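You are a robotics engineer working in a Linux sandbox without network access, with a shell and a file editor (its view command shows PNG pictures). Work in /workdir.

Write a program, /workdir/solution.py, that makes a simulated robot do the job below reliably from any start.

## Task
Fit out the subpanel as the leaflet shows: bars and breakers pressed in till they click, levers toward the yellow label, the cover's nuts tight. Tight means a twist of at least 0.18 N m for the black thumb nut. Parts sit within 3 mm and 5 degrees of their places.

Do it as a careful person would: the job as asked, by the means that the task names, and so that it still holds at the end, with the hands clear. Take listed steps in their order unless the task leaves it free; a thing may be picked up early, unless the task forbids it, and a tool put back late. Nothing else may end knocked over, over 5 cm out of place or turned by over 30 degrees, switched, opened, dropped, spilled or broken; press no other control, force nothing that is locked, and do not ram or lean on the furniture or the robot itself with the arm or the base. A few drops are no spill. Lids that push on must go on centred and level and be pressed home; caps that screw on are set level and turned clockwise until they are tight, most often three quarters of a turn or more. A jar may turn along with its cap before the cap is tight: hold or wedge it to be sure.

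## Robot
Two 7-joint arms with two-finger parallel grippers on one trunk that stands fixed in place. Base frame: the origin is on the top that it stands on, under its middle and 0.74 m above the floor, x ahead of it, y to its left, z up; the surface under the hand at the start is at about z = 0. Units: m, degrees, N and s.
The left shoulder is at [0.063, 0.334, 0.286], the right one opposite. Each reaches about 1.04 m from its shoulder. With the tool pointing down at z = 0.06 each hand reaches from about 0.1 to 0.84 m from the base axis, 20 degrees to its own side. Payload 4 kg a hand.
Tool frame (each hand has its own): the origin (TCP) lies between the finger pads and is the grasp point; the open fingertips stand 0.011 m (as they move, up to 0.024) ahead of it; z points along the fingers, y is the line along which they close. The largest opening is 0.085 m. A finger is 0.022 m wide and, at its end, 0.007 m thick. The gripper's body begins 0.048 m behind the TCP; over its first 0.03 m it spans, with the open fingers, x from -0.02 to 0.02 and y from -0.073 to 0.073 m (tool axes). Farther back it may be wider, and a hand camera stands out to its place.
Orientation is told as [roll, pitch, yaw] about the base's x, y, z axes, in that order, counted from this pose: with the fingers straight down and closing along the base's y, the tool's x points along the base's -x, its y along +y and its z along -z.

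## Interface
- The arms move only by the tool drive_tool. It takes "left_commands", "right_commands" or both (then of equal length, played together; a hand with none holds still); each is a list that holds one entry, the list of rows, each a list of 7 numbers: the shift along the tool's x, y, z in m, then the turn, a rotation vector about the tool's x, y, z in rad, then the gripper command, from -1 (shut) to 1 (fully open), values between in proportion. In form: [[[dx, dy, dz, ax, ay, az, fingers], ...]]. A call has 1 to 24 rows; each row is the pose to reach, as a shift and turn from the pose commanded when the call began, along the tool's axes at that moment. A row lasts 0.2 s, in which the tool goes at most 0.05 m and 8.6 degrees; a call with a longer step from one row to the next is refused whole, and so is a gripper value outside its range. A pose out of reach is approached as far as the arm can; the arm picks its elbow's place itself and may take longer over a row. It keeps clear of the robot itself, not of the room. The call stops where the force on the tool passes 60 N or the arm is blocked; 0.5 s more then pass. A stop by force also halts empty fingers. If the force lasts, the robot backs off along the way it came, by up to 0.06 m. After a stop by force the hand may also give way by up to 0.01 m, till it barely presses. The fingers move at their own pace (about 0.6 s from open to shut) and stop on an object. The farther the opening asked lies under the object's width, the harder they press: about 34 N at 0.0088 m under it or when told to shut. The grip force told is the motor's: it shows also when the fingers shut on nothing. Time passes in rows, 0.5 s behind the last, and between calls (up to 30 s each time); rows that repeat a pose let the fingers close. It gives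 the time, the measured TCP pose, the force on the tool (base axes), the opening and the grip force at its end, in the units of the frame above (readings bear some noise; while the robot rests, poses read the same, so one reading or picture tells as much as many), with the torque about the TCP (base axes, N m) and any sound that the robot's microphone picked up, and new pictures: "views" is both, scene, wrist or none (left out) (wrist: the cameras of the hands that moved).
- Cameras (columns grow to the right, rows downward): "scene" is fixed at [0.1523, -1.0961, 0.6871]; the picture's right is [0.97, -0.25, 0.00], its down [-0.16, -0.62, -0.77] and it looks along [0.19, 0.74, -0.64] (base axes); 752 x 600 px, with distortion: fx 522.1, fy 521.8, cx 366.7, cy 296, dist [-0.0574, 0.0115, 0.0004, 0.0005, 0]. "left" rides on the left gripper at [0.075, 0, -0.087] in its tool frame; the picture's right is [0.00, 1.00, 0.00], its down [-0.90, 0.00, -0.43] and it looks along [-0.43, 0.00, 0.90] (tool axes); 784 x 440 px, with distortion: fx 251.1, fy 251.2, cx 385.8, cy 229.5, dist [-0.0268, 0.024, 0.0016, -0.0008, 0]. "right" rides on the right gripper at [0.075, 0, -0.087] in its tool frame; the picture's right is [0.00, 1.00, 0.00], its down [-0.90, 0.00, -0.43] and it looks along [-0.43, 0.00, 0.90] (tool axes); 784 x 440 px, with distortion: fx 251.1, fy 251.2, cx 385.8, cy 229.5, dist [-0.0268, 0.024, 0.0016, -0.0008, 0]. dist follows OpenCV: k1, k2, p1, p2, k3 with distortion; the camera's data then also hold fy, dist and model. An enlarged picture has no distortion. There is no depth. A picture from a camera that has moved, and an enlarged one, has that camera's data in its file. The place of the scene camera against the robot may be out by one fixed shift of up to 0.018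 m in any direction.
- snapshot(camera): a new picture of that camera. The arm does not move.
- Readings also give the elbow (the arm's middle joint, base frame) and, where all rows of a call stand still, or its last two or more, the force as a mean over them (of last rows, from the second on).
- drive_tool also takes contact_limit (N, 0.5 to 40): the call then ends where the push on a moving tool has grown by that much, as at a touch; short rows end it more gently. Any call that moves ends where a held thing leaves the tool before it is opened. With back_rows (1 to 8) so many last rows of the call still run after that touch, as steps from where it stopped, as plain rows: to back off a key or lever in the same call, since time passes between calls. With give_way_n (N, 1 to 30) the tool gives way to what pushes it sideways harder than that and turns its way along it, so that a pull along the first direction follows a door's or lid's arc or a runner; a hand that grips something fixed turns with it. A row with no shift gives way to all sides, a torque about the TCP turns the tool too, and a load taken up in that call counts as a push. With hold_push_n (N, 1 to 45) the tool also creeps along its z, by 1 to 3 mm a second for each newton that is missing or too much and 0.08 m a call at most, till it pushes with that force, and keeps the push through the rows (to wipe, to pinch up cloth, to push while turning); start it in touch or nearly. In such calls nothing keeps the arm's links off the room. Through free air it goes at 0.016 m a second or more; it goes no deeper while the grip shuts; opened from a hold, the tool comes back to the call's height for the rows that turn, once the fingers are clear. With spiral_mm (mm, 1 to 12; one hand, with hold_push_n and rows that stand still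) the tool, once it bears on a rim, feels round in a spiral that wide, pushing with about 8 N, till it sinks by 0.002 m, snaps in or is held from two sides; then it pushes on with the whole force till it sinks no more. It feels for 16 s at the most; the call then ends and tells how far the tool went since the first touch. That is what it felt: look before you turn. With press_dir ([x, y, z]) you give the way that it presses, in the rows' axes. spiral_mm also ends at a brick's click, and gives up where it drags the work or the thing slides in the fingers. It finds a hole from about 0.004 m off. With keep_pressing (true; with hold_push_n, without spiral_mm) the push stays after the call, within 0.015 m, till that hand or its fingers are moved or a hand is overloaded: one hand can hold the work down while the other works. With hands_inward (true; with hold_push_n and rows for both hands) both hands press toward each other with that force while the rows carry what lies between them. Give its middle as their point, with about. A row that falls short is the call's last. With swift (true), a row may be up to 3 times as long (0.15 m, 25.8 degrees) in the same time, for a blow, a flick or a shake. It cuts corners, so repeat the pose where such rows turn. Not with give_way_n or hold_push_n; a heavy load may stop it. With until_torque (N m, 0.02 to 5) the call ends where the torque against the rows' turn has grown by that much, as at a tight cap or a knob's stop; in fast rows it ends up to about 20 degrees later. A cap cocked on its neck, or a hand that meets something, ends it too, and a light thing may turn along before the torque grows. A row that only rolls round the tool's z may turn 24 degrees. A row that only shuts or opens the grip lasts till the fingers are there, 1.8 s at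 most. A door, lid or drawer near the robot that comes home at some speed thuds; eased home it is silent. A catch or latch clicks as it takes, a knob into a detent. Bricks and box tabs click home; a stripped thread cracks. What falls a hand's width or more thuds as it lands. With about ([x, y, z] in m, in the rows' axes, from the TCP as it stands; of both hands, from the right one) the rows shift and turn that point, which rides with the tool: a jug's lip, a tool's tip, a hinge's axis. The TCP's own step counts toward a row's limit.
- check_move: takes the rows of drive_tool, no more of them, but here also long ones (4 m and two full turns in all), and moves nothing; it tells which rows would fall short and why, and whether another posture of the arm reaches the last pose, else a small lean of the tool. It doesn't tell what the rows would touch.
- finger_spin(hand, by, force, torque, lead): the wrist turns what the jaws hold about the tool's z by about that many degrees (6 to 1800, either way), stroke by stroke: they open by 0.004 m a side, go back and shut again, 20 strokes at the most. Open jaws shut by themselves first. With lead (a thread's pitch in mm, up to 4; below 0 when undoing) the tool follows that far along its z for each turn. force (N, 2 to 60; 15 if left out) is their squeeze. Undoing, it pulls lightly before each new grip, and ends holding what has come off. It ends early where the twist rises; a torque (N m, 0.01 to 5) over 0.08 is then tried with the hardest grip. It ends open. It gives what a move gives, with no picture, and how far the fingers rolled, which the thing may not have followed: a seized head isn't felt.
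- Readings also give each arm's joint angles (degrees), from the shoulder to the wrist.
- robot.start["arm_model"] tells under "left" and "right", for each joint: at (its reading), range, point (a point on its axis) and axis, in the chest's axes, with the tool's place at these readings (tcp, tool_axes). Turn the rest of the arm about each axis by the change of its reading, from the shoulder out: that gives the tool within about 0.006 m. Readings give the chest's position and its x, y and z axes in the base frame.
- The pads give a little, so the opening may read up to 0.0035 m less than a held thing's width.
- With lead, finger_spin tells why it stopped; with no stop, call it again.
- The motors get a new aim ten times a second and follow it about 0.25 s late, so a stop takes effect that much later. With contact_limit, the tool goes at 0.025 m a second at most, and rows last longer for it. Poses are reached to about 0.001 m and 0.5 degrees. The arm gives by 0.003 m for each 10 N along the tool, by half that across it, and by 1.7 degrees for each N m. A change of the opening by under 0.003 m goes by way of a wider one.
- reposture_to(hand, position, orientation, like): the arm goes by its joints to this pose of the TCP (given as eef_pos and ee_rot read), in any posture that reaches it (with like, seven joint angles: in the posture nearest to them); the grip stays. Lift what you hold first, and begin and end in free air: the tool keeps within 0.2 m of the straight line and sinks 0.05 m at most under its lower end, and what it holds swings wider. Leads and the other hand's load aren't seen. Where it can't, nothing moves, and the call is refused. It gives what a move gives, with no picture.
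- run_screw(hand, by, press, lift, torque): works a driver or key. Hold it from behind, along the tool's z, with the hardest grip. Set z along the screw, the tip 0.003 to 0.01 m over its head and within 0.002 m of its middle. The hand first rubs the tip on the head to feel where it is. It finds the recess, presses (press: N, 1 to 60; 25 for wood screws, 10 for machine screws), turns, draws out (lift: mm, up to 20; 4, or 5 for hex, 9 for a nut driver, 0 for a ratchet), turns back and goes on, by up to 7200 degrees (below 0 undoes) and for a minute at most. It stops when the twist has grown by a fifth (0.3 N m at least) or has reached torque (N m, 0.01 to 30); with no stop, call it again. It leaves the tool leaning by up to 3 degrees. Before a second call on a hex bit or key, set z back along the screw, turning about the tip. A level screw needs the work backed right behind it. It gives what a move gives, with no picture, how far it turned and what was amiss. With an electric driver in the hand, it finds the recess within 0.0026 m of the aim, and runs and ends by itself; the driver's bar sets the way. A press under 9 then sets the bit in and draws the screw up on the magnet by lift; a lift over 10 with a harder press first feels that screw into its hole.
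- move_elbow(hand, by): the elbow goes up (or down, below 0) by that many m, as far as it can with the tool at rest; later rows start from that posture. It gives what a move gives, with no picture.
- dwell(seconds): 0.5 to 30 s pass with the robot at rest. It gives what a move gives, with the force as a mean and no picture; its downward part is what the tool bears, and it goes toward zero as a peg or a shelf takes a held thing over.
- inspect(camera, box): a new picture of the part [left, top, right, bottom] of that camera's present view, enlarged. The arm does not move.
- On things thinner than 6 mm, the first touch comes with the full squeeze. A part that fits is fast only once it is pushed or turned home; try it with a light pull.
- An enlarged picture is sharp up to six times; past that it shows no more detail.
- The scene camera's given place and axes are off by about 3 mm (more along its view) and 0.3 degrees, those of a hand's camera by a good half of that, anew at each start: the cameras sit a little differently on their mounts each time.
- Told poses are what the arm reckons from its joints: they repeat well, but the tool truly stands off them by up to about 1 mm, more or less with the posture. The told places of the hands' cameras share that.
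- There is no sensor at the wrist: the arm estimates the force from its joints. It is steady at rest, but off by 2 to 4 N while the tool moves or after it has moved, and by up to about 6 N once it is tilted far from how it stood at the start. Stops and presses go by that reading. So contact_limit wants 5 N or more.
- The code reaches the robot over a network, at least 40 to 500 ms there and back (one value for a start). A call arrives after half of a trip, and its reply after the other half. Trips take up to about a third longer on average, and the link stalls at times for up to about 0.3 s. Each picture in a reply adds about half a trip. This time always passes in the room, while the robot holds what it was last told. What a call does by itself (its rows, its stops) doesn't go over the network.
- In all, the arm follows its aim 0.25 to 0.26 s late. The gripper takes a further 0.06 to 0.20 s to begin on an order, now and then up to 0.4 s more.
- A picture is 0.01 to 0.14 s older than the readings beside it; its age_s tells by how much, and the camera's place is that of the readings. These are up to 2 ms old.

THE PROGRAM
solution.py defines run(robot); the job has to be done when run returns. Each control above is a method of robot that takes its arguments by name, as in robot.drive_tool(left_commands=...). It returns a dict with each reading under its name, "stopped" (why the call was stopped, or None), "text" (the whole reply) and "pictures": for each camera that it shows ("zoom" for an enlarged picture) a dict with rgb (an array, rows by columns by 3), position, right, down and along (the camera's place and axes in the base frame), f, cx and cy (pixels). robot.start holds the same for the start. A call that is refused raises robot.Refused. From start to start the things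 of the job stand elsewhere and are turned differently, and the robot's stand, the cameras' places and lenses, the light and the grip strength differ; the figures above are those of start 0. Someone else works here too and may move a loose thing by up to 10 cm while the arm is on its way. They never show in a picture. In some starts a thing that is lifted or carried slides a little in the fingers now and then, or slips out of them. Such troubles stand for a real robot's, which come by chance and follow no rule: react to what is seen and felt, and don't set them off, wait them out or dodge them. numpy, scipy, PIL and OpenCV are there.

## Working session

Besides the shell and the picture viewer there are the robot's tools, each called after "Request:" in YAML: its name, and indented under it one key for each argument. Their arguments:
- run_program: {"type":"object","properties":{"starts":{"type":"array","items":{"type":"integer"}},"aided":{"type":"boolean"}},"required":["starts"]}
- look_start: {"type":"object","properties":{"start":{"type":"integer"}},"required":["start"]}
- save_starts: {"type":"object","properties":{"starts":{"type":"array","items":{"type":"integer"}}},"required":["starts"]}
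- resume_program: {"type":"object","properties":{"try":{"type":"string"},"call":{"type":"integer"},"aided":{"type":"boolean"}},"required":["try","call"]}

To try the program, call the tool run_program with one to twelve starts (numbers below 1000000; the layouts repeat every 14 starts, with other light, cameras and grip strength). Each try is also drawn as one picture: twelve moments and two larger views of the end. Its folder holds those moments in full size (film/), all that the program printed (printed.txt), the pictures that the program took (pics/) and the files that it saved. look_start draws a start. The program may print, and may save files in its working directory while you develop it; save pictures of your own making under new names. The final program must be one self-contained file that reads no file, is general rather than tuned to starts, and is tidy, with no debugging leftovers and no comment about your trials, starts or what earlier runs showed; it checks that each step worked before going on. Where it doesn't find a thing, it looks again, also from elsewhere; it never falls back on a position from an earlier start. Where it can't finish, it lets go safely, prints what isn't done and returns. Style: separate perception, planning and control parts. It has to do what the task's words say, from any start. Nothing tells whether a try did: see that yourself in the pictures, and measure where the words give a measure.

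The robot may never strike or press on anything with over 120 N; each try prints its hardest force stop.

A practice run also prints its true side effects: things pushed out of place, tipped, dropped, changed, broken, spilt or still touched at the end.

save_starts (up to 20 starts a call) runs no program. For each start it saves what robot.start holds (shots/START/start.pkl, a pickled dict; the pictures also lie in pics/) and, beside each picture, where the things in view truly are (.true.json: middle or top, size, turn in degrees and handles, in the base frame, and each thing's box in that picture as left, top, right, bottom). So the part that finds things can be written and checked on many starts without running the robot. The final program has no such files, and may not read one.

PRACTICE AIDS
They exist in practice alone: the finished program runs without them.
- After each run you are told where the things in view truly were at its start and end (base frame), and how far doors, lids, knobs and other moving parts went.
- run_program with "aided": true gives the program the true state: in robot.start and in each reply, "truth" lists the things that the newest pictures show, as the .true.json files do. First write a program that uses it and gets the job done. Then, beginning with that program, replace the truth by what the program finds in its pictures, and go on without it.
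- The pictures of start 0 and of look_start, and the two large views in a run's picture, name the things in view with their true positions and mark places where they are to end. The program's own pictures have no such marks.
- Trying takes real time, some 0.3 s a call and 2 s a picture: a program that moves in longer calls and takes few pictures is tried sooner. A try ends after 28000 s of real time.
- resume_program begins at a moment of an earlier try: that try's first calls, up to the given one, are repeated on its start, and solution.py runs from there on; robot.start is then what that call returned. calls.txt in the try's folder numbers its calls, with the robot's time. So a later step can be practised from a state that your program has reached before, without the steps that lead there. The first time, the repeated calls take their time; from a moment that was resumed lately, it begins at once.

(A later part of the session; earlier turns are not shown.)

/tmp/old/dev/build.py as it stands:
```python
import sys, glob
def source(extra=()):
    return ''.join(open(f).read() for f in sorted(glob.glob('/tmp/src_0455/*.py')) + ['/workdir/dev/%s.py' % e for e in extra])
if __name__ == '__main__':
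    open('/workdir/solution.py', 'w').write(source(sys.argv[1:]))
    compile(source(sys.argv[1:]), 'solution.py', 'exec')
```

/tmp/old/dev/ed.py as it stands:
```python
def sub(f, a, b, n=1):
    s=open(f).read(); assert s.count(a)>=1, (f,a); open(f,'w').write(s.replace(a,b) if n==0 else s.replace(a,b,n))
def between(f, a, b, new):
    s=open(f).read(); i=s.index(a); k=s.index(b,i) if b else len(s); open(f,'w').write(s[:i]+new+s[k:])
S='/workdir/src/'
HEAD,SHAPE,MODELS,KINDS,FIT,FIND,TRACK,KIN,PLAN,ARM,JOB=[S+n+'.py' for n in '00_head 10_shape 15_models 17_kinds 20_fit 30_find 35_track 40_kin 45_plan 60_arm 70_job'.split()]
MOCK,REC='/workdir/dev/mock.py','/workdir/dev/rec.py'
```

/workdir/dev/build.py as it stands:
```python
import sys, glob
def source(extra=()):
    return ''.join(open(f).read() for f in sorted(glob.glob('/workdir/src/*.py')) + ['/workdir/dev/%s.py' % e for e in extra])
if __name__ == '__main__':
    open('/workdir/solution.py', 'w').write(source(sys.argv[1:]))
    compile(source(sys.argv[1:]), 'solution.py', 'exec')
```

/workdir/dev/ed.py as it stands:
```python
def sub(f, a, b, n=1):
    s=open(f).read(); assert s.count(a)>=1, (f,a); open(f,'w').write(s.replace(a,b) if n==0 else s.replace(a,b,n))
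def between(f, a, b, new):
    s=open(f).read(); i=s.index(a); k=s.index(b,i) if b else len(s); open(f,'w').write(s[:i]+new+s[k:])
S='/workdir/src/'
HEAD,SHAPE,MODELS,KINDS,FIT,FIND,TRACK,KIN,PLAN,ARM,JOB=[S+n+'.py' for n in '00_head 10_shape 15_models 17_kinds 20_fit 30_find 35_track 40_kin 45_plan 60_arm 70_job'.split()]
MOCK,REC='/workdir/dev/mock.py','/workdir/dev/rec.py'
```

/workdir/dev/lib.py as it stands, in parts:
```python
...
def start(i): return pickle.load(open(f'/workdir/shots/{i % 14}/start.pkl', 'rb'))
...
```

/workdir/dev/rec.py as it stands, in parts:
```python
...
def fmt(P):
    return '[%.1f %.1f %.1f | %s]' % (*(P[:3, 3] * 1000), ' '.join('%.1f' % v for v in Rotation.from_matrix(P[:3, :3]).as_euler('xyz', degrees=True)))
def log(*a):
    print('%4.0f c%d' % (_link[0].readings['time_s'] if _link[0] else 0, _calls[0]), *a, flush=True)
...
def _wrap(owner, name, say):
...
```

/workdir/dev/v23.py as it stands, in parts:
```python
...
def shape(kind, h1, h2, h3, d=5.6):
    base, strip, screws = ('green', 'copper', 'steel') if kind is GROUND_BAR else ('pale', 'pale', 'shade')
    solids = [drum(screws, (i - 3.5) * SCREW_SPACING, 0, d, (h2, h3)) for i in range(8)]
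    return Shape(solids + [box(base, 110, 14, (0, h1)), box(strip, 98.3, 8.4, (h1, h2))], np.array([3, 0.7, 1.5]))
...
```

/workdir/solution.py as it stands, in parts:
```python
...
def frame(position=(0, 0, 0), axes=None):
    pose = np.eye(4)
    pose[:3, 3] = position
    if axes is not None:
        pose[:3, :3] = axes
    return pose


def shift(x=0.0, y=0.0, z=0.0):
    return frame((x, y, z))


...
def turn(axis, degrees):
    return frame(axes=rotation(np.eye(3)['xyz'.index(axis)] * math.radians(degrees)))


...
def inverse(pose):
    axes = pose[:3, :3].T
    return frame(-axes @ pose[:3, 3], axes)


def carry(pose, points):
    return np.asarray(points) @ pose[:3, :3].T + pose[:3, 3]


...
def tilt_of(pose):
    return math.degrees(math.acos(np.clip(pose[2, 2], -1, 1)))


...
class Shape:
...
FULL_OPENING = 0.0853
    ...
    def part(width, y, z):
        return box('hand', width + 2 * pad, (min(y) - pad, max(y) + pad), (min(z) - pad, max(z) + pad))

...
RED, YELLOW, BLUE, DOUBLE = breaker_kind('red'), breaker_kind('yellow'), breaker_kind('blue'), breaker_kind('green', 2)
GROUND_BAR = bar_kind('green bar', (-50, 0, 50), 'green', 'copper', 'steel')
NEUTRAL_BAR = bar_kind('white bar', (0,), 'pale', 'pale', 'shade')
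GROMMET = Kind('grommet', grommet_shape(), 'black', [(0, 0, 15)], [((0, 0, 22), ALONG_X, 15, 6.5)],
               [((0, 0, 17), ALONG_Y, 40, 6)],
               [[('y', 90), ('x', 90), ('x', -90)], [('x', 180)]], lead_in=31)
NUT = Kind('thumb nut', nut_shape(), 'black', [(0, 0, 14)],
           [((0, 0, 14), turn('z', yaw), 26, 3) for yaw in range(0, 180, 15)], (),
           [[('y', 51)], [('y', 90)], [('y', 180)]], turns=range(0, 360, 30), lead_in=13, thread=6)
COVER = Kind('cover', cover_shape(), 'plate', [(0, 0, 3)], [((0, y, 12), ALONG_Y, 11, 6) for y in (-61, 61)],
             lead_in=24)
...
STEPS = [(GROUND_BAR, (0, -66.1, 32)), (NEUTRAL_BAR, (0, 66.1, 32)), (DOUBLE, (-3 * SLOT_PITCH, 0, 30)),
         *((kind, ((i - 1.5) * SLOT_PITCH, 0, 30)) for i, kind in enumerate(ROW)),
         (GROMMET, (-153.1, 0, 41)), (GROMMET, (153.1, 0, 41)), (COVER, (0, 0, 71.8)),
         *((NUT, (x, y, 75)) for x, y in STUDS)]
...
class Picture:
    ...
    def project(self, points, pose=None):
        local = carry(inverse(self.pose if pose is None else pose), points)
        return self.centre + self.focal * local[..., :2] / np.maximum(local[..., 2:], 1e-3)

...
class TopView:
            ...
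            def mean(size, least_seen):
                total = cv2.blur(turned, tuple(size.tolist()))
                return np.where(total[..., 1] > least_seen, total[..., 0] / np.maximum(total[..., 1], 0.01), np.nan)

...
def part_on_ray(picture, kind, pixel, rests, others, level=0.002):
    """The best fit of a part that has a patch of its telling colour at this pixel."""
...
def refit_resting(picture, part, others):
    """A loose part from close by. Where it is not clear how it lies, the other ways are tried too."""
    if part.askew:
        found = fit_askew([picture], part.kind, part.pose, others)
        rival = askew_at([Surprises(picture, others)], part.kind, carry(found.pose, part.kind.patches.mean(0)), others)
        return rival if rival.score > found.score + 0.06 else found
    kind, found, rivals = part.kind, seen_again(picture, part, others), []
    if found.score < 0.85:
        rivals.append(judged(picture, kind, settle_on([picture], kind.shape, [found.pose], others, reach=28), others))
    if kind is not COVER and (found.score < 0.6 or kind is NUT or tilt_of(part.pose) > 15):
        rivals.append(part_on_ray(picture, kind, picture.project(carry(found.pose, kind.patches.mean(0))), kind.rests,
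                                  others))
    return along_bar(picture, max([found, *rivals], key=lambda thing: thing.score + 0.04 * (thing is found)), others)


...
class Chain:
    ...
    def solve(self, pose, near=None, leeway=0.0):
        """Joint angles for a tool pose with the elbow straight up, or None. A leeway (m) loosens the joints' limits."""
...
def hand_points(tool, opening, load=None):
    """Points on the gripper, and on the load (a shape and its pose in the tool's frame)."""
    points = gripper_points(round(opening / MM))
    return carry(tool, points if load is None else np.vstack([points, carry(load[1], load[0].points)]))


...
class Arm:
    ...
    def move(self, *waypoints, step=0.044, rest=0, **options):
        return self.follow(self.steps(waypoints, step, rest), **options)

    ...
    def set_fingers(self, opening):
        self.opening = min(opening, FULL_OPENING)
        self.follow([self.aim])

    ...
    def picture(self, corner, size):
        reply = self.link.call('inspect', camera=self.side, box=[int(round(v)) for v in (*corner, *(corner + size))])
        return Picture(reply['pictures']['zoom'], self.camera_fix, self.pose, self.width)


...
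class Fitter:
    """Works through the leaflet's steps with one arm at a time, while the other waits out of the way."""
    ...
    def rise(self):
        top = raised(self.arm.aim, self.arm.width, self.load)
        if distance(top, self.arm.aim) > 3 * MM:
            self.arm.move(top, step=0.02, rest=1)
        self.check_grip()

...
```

```bash
cd /workdir/dev; python3 - <<'E'
from ed import *
sub(TRACK, """    if kind is not COVER and (found.score < 0.6 or kind is NUT or tilt_of(part.pose) > 15):
        rivals.append(part_on_ray(picture, kind, picture.project(carry(found.pose, kind.patches.mean(0))), kind.rests,
                                  others))
""", """    if found.score < {COVER: 0, GROMMET: 0.86, NUT: 1}.get(kind, 0.6) or tilt_of(part.pose) > 15:
        pixel = picture.project(carry(found.pose, kind.patches.mean(0)))
        rivals.append(part_on_ray(picture, kind, pixel, kind.rests, others))
""")
E
cat > x18.py <<'E'

_key = [0]
_survey0 = Fitter.survey
def _survey(self):
    _survey0(self)
    _key[0] = int(abs(self.link.robot.start['left_eef_pos'][0]) * 1e4)
    global STEPS
    keep = (0, 1, 2, 9, 10, 11, 12)
    self.steps = [s for i, s in enumerate(STEPS) if i in keep]
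Fitter.survey = _survey
Fitter.ATTEMPTS, Fitter.SEARCHES = 10, 1
_dropped = set()
_pick0 = Fitter.pick
def _pick(self, part, hold):
    _pick0(self, part, hold)
    n = len(self.steps)
    if n in _dropped: return
    _dropped.add(n); arm, kind = self.arm, part.kind
    rng = np.random.default_rng(_key[0] + n); sign = rng.choice([-1, 1])
    tip = {GROUND_BAR: [('x', 25)], NEUTRAL_BAR: [('x', 25)], DOUBLE: [('x', 55), ('y', 50)], GROMMET: [[('y', 30)], [('x', 60)]][n % 2],
           NUT: [('x', 60), ('y', 60), ('x', 40)], COVER: [('x', 3), ('y', 3)]}[kind]
    axis, deg = tip[rng.integers(len(tip))]
    pose = arm.aim @ self.hold.pose
    mid = pose @ frame(kind.shape.middle)
    goal = mid @ turn(axis, sign * deg) @ inverse(frame(kind.shape.middle)) @ inverse(self.hold.pose)
    if arm.chain.solve(goal, arm.joints) is None or hand_points(goal, hold.width)[:, 2].min() < 0.09:
        goal = mid @ turn(axis, -sign * deg) @ inverse(frame(kind.shape.middle)) @ inverse(self.hold.pose)
    back = arm.aim
    arm.move(shift(z=max(-0.03, 0.085 - hand_points(goal, hold.width)[:, 2].min())) @ goal, step=0.02, rest=1)
    log('DROPPING', kind.name, axis, deg)
    arm.set_fingers(min(hold.width + 0.03, FULL_OPENING)); arm.move(back); arm.set_fingers(0); self.rise()
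Fitter.pick = _pick
_wrap(None, 'find_fallen', lambda r, pics, *a: 'fallen p%d %s' % (pics[-1].number, r and '%s %.2f' % (fmt(r.pose), r.score)))
E
cd ..; cp solution.py /tmp/sol_034.py; python3 dev/build.py rec x18
```

```text
(no output)
```

Request:
run_program:
  starts: [4,14,21]
  aided: false

```text
start 4: the program ran to its end; ended at 955 s after 460 calls; force stops 0; side effects: none; picture: runs/035_start4/film.png
truly, at the start (base frame, m): subpanel housing middle [0.297, -0.243, 0.044], turned 178.0 degrees; cable grommet middle [0.088, 0.218, 0.015], turned 24.0 degrees; cable grommet middle [0.219, 0.214, 0.019], turned -42.0 degrees; subpanel cover middle [0.294, -0.594, 0.015], turned 9.0 degrees; green double breaker middle [0.265, 0.335, 0.033], turned -176.0 degrees; red breaker middle [0.348, 0.315, 0.033], turned 72.0 degrees; yellow breaker middle [0.113, -0.047, 0.033], turned 32.0 degrees; blue breaker middle [0.451, 0.082, 0.037], turned 35.0 degrees; red breaker middle [0.3, 0.133, 0.037], turned 29.0 degrees; blue breaker middle [0.116, 0.108, 0.033], turned 172.0 degrees; yellow breaker middle [0.425, 0.217, 0.037], turned -59.0 degrees; white neutral bar middle [0.269, -0.397, 0.012], turned -170.0 degrees; green ground bar middle [0.307, 0.045, 0.016], turned 180.0 degrees; black thumb nut middle [0.178, 0.124, 0.015], turned -86.0 degrees; black thumb nut middle [0.487, -0.021, 0.011], turned -38.0 degrees; brown cover tray middle [0.294, -0.594, 0.007], turned -81.0 degrees
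truly, at the end (base frame, m): subpanel housing middle [0.297, -0.243, 0.044], turned 178.0 degrees; cable grommet middle [0.449, -0.248, 0.056], turned -2.0 degrees; cable grommet middle [0.204, 0.223, 0.012], turned 16.0 degrees; subpanel cover middle [0.294, -0.594, 0.015], turned 9.0 degrees; green double breaker middle [0.373, -0.245, 0.063], turned 179.0 degrees; red breaker middle [0.389, 0.313, 0.033], turned 84.0 degrees; yellow breaker middle [0.113, -0.047, 0.033], turned 32.0 degrees; blue breaker middle [0.451, 0.082, 0.037], turned 35.0 degrees; red breaker middle [0.3, 0.133, 0.037], turned 29.0 degrees; blue breaker middle [0.116, 0.108, 0.033], turned 172.0 degrees; yellow breaker middle [0.425, 0.217, 0.037], turned -59.0 degrees; white neutral bar middle [0.295, -0.309, 0.044], turned -2.0 degrees; green ground bar middle [0.299, -0.177, 0.044], turned 178.0 degrees; black thumb nut middle [0.178, 0.124, 0.015], turned -86.0 degrees; black thumb nut middle [0.487, -0.021, 0.011], turned -38.0 degrees; brown cover tray middle [0.294, -0.594, 0.007], turned -81.0 degrees
8.6 218.0 11.1 | 152.8 89.9 173.1] d [-0.1 -0.0 0.1 | 0.0 0.0 -0.0] 0.98 
 876 c417      drive_tool 7 stopped: stopped in row 11 (left hand): the force on the tool changed by as muc | heard: None | F [-0.2, -0.7, -1.4] z 34.3 w 52.5 
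grommet: the fingers met something
 879 c418 == grommet ('left', '[188.6 218.0 11.1 | 152.8 89.9 173.1]', 'relay [275.0 -40.5 0.0 | 0.0 0.0 30.0]', 'hold 18 cost 203') (1.3s)
 881 c420    resting p77 [188.5 217.9 11.0 | 152.4 89.9 172.8] d [0.1 -0.0 -0.0 | -0.0 0.0 0.0] 0.97 
 888 c423    closer p78 [188.7 218.2 11.2 | 148.7 89.9 169.1] d [-0.2 0.2 0.2 | -0.0 0.0 0.0] 0.98 
 894 c427      drive_tool 7 stopped: stopped in row 12 (left hand): the force on the tool changed by as muc | heard: None | F [-0.4, -0.6, 0.9] z 34.4 w 52.5 
grommet: the fingers met something
 896 c428 == grommet ('left', '[188.7 218.2 11.2 | 148.7 89.9 169.1]', 'relay [275.0 -40.5 0.0 | 0.0 0.0 30.0]', 'hold 18 cost 228') (1.3s)
 899 c430    resting p79 [188.4 218.2 10.6 | 147.3 89.9 167.7] d [0.6 0.1 -0.3 | -0.0 -0.0 0.0] 0.97 
 906 c433    closer p80 [189.2 218.2 11.6 | 149.4 89.9 169.8] d [-1.0 -0.3 0.8 | 0.0 -0.0 -0.0] 0.93 
 912 c437      drive_tool 7 stopped: stopped in row 12 (left hand): the force on the tool changed by as muc | heard: None | F [-1.4, -1.5, 0.6] z 34.5 w 52.5 
grommet: the fingers met something
 914 c438 == grommet ('left', '[189.2 218.2 11.6 | 149.4 89.9 169.8]', 'relay [275.0 -40.5 0.0 | 0.0 0.0 30.0]', 'hold 18 cost 253') (1.4s)
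 917 c440    resting p81 [188.4 218.3 10.7 | 148.2 89.9 168.5] d [1.0 0.4 -0.7 | 0.0 -0.0 0.0] 0.97 
 924 c443    closer p82 [189.0 218.3 11.3 | 153.7 89.9 174.1] d [-0.7 -0.2 0.5 | -0.0 -0.0 -0.0] 0.98 
 930 c447      drive_tool 7 stopped: stopped in row 12 (left hand): the force on the tool changed by as muc | heard: None | F [-0.7, -0.9, -0.3] z 34.6 w 52.5 
grommet: the fingers met something
 932 c448 == grommet ('left', '[189.0 218.3 11.3 | 153.7 89.9 174.1]', 'relay [275.0 -40.5 0.0 | 0.0 0.0 30.0]', 'hold 18 cost 278') (1.4s)
 935 c450    resting p83 [188.4 218.0 10.7 | 151.9 89.9 172.3] d [0.7 -0.1 -0.7 | -0.0 -0.0 0.0] 0.97 
 942 c453    closer p84 [188.8 218.0 11.2 | 157.8 89.9 178.2] d [-0.5 -0.1 0.4 | -0.0 0.0 -0.0] 0.98 
 948 c457      drive_tool 7 stopped: stopped in row 12 (left hand): the force on the tool changed by as muc | heard: None | F [-1.2, -3.1, 0.9] z 34.5 w 52.5 
grommet: the fingers met something
Stopped: the grommet could not be fitted. Not done: grommet, cover, thumb nut.

start 14: the program ran to its end; ended at 1486 s after 630 calls; force stops 0; side effects: none; picture: runs/035_start14/film.png
truly, at the start (base frame, m): subpanel housing middle [0.356, -0.306, 0.044], turned -72.0 degrees; cable grommet middle [0.24, 0.183, 0.019], turned 121.0 degrees; cable grommet middle [0.18, 0.05, 0.015], turned -41.0 degrees; subpanel cover middle [0.369, -0.667, 0.015], turned 4.0 degrees; green double breaker middle [0.24, 0.271, 0.033], turned -37.0 degrees; red breaker middle [0.405, 0.271, 0.033], turned -39.0 degrees; yellow breaker middle [0.381, 0.122, 0.037], turned 25.0 degrees; blue breaker middle [0.483, 0.18, 0.037], turned 93.0 degrees; red breaker middle [0.146, -0.014, 0.033], turned 68.0 degrees; blue breaker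 middle [0.456, 0.034, 0.037], turned 32.0 degrees; yellow breaker middle [0.437, -0.057, 0.033], turned -94.0 degrees; white neutral bar middle [0.369, -0.667, 0.016], turned 4.0 degrees; green ground bar middle [0.322, 0.014, 0.016], turned 1.0 degrees; black thumb nut middle [0.158, 0.127, 0.011], turned 18.0 degrees; black thumb nut middle [0.317, 0.059, 0.015], turned 120.0 degrees; subpanel leaflet middle [0.668, -0.204, 0.133], turned -87.0 degrees
truly, at the end (base frame, m): subpanel housing middle [0.356, -0.305, 0.044], turned -72.0 degrees; cable grommet middle [0.403, -0.452, 0.056], turned 108.0 degrees; cable grommet middle [0.309, -0.159, 0.056], turned -72.0 degrees; subpanel cover middle [0.356, -0.305, 0.083], turned 108.0 degrees; green double breaker middle [0.333, -0.233, 0.063], turned -72.0 degrees; red breaker middle [0.405, 0.271, 0.033], turned -39.0 degrees; yellow breaker middle [0.381, 0.122, 0.037], turned 26.0 degrees; blue breaker middle [0.483, 0.18, 0.037], turned 93.0 degrees; red breaker middle [0.146, -0.014, 0.033], turned 68.0 degrees; blue breaker middle [0.456, 0.034, 0.037], turned 32.0 degrees; yellow breaker middle [0.437, -0.057, 0.033], turned -94.0 degrees; white neutral bar middle [0.419, -0.285, 0.044], turned -73.0 degrees; green ground bar middle [0.293, -0.326, 0.044], turned -72.0 degrees; black thumb nut middle [0.245, -0.2, 0.085], turned -128.0 degrees; black thumb nut middle [0.316, 0.062, 0.016], turned 136.0 degrees; brown cover tray middle [0.369, -0.667, 0.007], turned -86.0 degrees
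rive_tool 16 stopped: stopped in row 6 (right hand): the force on the tool changed by as muc | heard: None | F [-1.0, -1.0, -2.3] z 118.9 w 25.6 
1267 c550    press True at [-0.2 -0.1 9.0 | -0.5 0.2 0.0] 
1270 c552 strokes ('left', 0, -60, 180, 84) 
1304 c564 calib p98 [355.4 -306.0 -0.5 | -0.0 0.0 -72.0] 0.85 fix [0.4 0.3 2.2] [0.   0.46 0.19] (1.4s)
1318 c566    housing p99 [-0.3 0.5 0.2 | -0.0 -0.0 0.3] 0.67 
1318 c566    seat look p99 0.93 
1318 c566    in seat p99 [0.5 -0.1 6.3 | -0.0 -0.0 -0.0] 
1330 c572    stroke False 1 [243.7 -200.7 115.1 | 179.9 0.4 -131.8] F[-1.8  1.8 -2. ] T[ 0.33 -0.14 -0.08] w26.5 g42 
1338 c575    stroke False 1 [243.2 -201.0 114.0 | -179.8 0.0 -132.0] F[-4.8  0.  -6. ] T[ 0.44 -0.4   0.03] w26.0 g42 
1346 c578    stroke False 1 [243.6 -200.5 113.4 | -179.8 0.1 -132.1] F[-4.1  5.  -5.9] T[ 0.14 -0.47 -0.05] w25.6 g34 
1355 c581    stroke False 1 [243.8 -200.3 113.3 | -179.8 0.3 -132.1] F[-3.7  5.6 -5.2] T[ 0.11 -0.66 -0.06] w25.6 g42 
1364 c584    stroke False 1 [243.9 -199.9 113.9 | -179.7 0.3 -131.9] F[-3.   5.5 -2.3] T[ 0.03 -0.5  -0.3 ] w25.6 g35 
1372 c587    stroke False 1 [243.8 -200.1 111.8 | -179.7 0.2 -131.8] F[-4.2  3.6 -4.1] T[ 0.38 -0.65 -0.09] w25.6 g34 
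1382 c590    stroke False 1 [243.7 -200.2 111.6 | -179.8 0.1 -132.1] F[-5.4  1.5 -2.4] T[-0.08 -0.33  0.  ] w25.6 g34 
1390 c593    stroke False 1 [244.6 -199.3 111.3 | -179.8 0.5 -131.8] F[-3.9  4.7 -3.8] T[ 0.25 -0.71  0.  ] w25.6 g35 
1399 c596    stroke False 1 [244.6 -199.3 110.7 | -179.7 0.4 -131.6] F[-2.3  5.9 -4.6] T[ 0.08 -0.24  0.01] w25.6 g34 
1408 c599    stroke False 1 [244.6 -199.3 110.6 | -179.7 0.6 -131.7] F[-3.3  4.2 -5.1] T[ 0.23 -0.67  0.  ] w25.6 g34 
1418 c605    stroke False 4 [244.4 -199.7 109.9 | -179.7 0.4 -131.4] F[-3.8  5.1 -4.2] T[-0.03 -0.53 -0.08] w25.6 g34 
1428 c611    stroke False 4 [244.7 -199.2 109.5 | -179.8 0.5 -131.6] F[-3.   4.5 -3.5] T[ 0.17 -0.42 -0.02] w25.6 g34 
1438 c617    stroke True 4 [242.5 -201.7 110.5 | -180.0 -0.3 -130.8] F[-6.1  1.3 -2.6] T[-0.08 -0.28  0.77] w26.0 g43 
1449 c623    stroke True 4 [243.0 -200.9 110.2 | -179.9 0.0 -131.2] F[-5.8  3.1 -2.9] T[-0.27 -0.34  0.61] w26.0 g35 
1474 c625      finger_spin  stopped: the twist at the wrist rose to the torque asked for | heard: None | F [-1.7, -1.8, -2.1] z 111.3 w 40.0 0.0
1475 c627    housing p100 [-0.2 -0.3 0.0 | 0.0 -0.0 -0.4] 0.75 
1475 c627    seat look p100 0.93 
1475 c627    in seat p100 [0.1 0.3 0.7 | -0.0 -0.0 -0.0] 
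The subpanel is fitted out.

start 21: the program ran to its end; ended at 1353 s after 635 calls; force stops 0; side effects: none; picture: runs/035_start21/film.png
truly, at the start (base frame, m): subpanel housing middle [0.328, 0.125, 0.044], turned -169.0 degrees; cable grommet middle [0.175, 0.592, 0.015], turned 19.0 degrees; cable grommet middle [0.157, 0.337, 0.015], turned 112.0 degrees; subpanel cover middle [0.323, -0.266, 0.015], turned -7.0 degrees; green double breaker middle [0.142, 0.519, 0.033], turned 76.0 degrees; red breaker middle [0.277, 0.66, 0.033], turned 94.0 degrees; yellow breaker middle [0.288, 0.565, 0.037], turned 117.0 degrees; blue breaker middle [0.406, 0.536, 0.037], turned 5.0 degrees; red breaker middle [0.438, 0.707, 0.033], turned -147.0 degrees; blue breaker middle [0.475, 0.412, 0.037], turned -90.0 degrees; yellow breaker middle [0.466, 0.533, 0.037], turned 162.0 degrees; white neutral bar middle [0.445, -0.091, 0.012], turned -178.0 degrees; green ground bar middle [0.335, 0.461, 0.016], turned -7.0 degrees; black thumb nut middle [0.24, 0.448, 0.016], turned -134.0 degrees; black thumb nut middle [0.137, 0.441, 0.011], turned -26.0 degrees; subpanel leaflet middle [0.659, 0.124, 0.133], turned -82.0 degrees
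truly, at the end (base frame, m): subpanel housing middle [0.328, 0.126, 0.044], turned -169.0 degrees; cable grommet middle [0.178, 0.097, 0.056], turned -169.0 degrees; cable grommet middle [0.477, 0.156, 0.056], turned -169.0 degrees; subpanel cover middle [0.329, 0.127, 0.083], turned 11.0 degrees; green double breaker middle [0.403, 0.141, 0.063], turned -169.0 degrees; red breaker middle [0.277, 0.66, 0.033], turned 94.0 degrees; yellow breaker middle [0.288, 0.565, 0.037], turned 117.0 degrees; blue breaker middle [0.406, 0.536, 0.037], turned 5.0 degrees; red breaker middle [0.438, 0.707, 0.033], turned -147.0 degrees; blue breaker middle [0.475, 0.412, 0.037], turned -90.0 degrees; yellow breaker middle [0.466, 0.533, 0.037], turned 162.0 degrees; white neutral bar middle [0.341, 0.062, 0.044], turned 11.0 degrees; green ground bar middle [0.315, 0.191, 0.044], turned 11.0 degrees; black thumb nut middle [0.445, 0.225, 0.085], turned -23.0 degrees; black thumb nut middle [0.147, 0.399, 0.011], turned 73.0 degrees; cream breaker tray middle [0.375, 0.49, 0.007], turned -90.0 degrees
look p93 0.93 
1150 c539    in seat p93 [-0.0 0.3 4.1 | -0.0 -0.0 0.0] 
1161 c546    stroke False 1 [445.2 223.5 114.5 | -180.0 0.3 -169.3] F[-2.3  0.5  0.6] T[-0.14 -0.31  0.03] w26.9 g34 
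1169 c549    stroke False 1 [444.5 224.0 113.8 | -179.9 -0.1 -169.5] F[-5.7 -0.4 -0.4] T[-0.16 -0.23 -0.07] w26.9 g33 
1177 c552    stroke False 1 [443.8 224.1 113.2 | 179.9 0.1 -169.5] F[-7.7  1.  -0.5] T[-0.26 -0.24  0.08] w26.9 g34 
1185 c555    stroke False 1 [444.1 224.3 112.7 | -180.0 0.2 -169.4] F[-7.9  2.8 -0.1] T[-0.33 -0.21 -0.07] w26.9 g33 
1193 c558    stroke False 1 [444.1 224.4 112.4 | 179.9 0.1 -169.5] F[-6.3  5.1  0.2] T[-0.32 -0.15 -0.07] w26.9 g33 
1201 c561    stroke False 1 [444.4 224.5 111.9 | -180.0 0.0 -169.4] F[-7.8  3.  -0.4] T[-0.26 -0.1  -0.03] w26.9 g33 
1211 c567    stroke False 4 [444.7 224.4 111.4 | 179.9 0.2 -169.0] F[-5.   4.5  0.2] T[-0.29 -0.48 -0.09] w26.9 g33 
1221 c573    stroke False 4 [444.1 224.4 110.6 | -180.0 -0.1 -169.3] F[-6.6  3.  -0.2] T[-0.11 -0.37 -0.05] w26.9 g33 
1231 c579    stroke False 4 [444.6 224.2 110.0 | 179.9 -0.1 -169.3] F[-5.   4.6 -1.1] T[-0.2  -0.32 -0.12] w26.9 g33 
1241 c585    stroke False 4 [444.7 224.4 110.2 | 179.9 0.2 -169.3] F[-6.4  5.3 -0.1] T[-0.36 -0.27  0.04] w26.9 g33 
1251 c591    stroke False 4 [444.8 224.2 110.4 | 179.9 0.3 -169.1] F[-4.   4.1  0.5] T[-0.27 -0.42 -0.01] w26.9 g33 
1260 c597    stroke False 4 [445.2 224.4 110.4 | 179.9 0.2 -169.2] F[-1.4  5.1  0.4] T[-0.32 -0.24 -0.14] w26.9 g33 
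1270 c603    stroke True 4 [445.2 224.2 111.8 | 179.9 0.1 -168.5] F[-4.4  4.   1. ] T[-0.39 -0.26  0.43] w26.5 g32 
1280 c609    stroke True 4 [445.2 224.5 111.7 | -180.0 0.2 -168.4] F[-3.8  2.4  0.9] T[-0.2  -0.2   0.28] w26.5 g33 
thumb nut: it is not tight yet
1302 c612 strokes ('left', 0, 0, 180, 54) 
1307 c614    housing p94 [-0.2 -1.0 0.0 | -0.0 -0.0 0.2] 0.66 
1307 c614    seat look p94 0.92 
1307 c614    in seat p94 [-0.1 0.2 -1.8 | 0.0 -0.0 0.0] 
1320 c623    stroke True 4 [444.9 224.5 111.2 | 179.9 0.2 -168.5] F[-1.6  2.5  3.7] T[-0.55 -0.43  0.43] w26.0 g32 
1329 c629    stroke True 4 [445.5 224.7 112.0 | 179.9 0.4 -168.4] F[0.2 2.  3.7] T[-0.56 -0.17  0.48] w26.0 g30 
1344 c631      finger_spin  stopped: the twist at the wrist rose to the torque asked for | heard: None | F [-0.6, 1.7, -1.2] z 110.1 w 38.9 0.0
1346 c633    housing p95 [-0.1 -0.1 -0.0 | -0.0 -0.0 0.0] 0.69 
1346 c633    seat look p95 0.90 
1346 c633    in seat p95 [-0.5 0.3 -1.0 | 0.0 -0.0 -0.0] 
The subpanel is fitted out.
```

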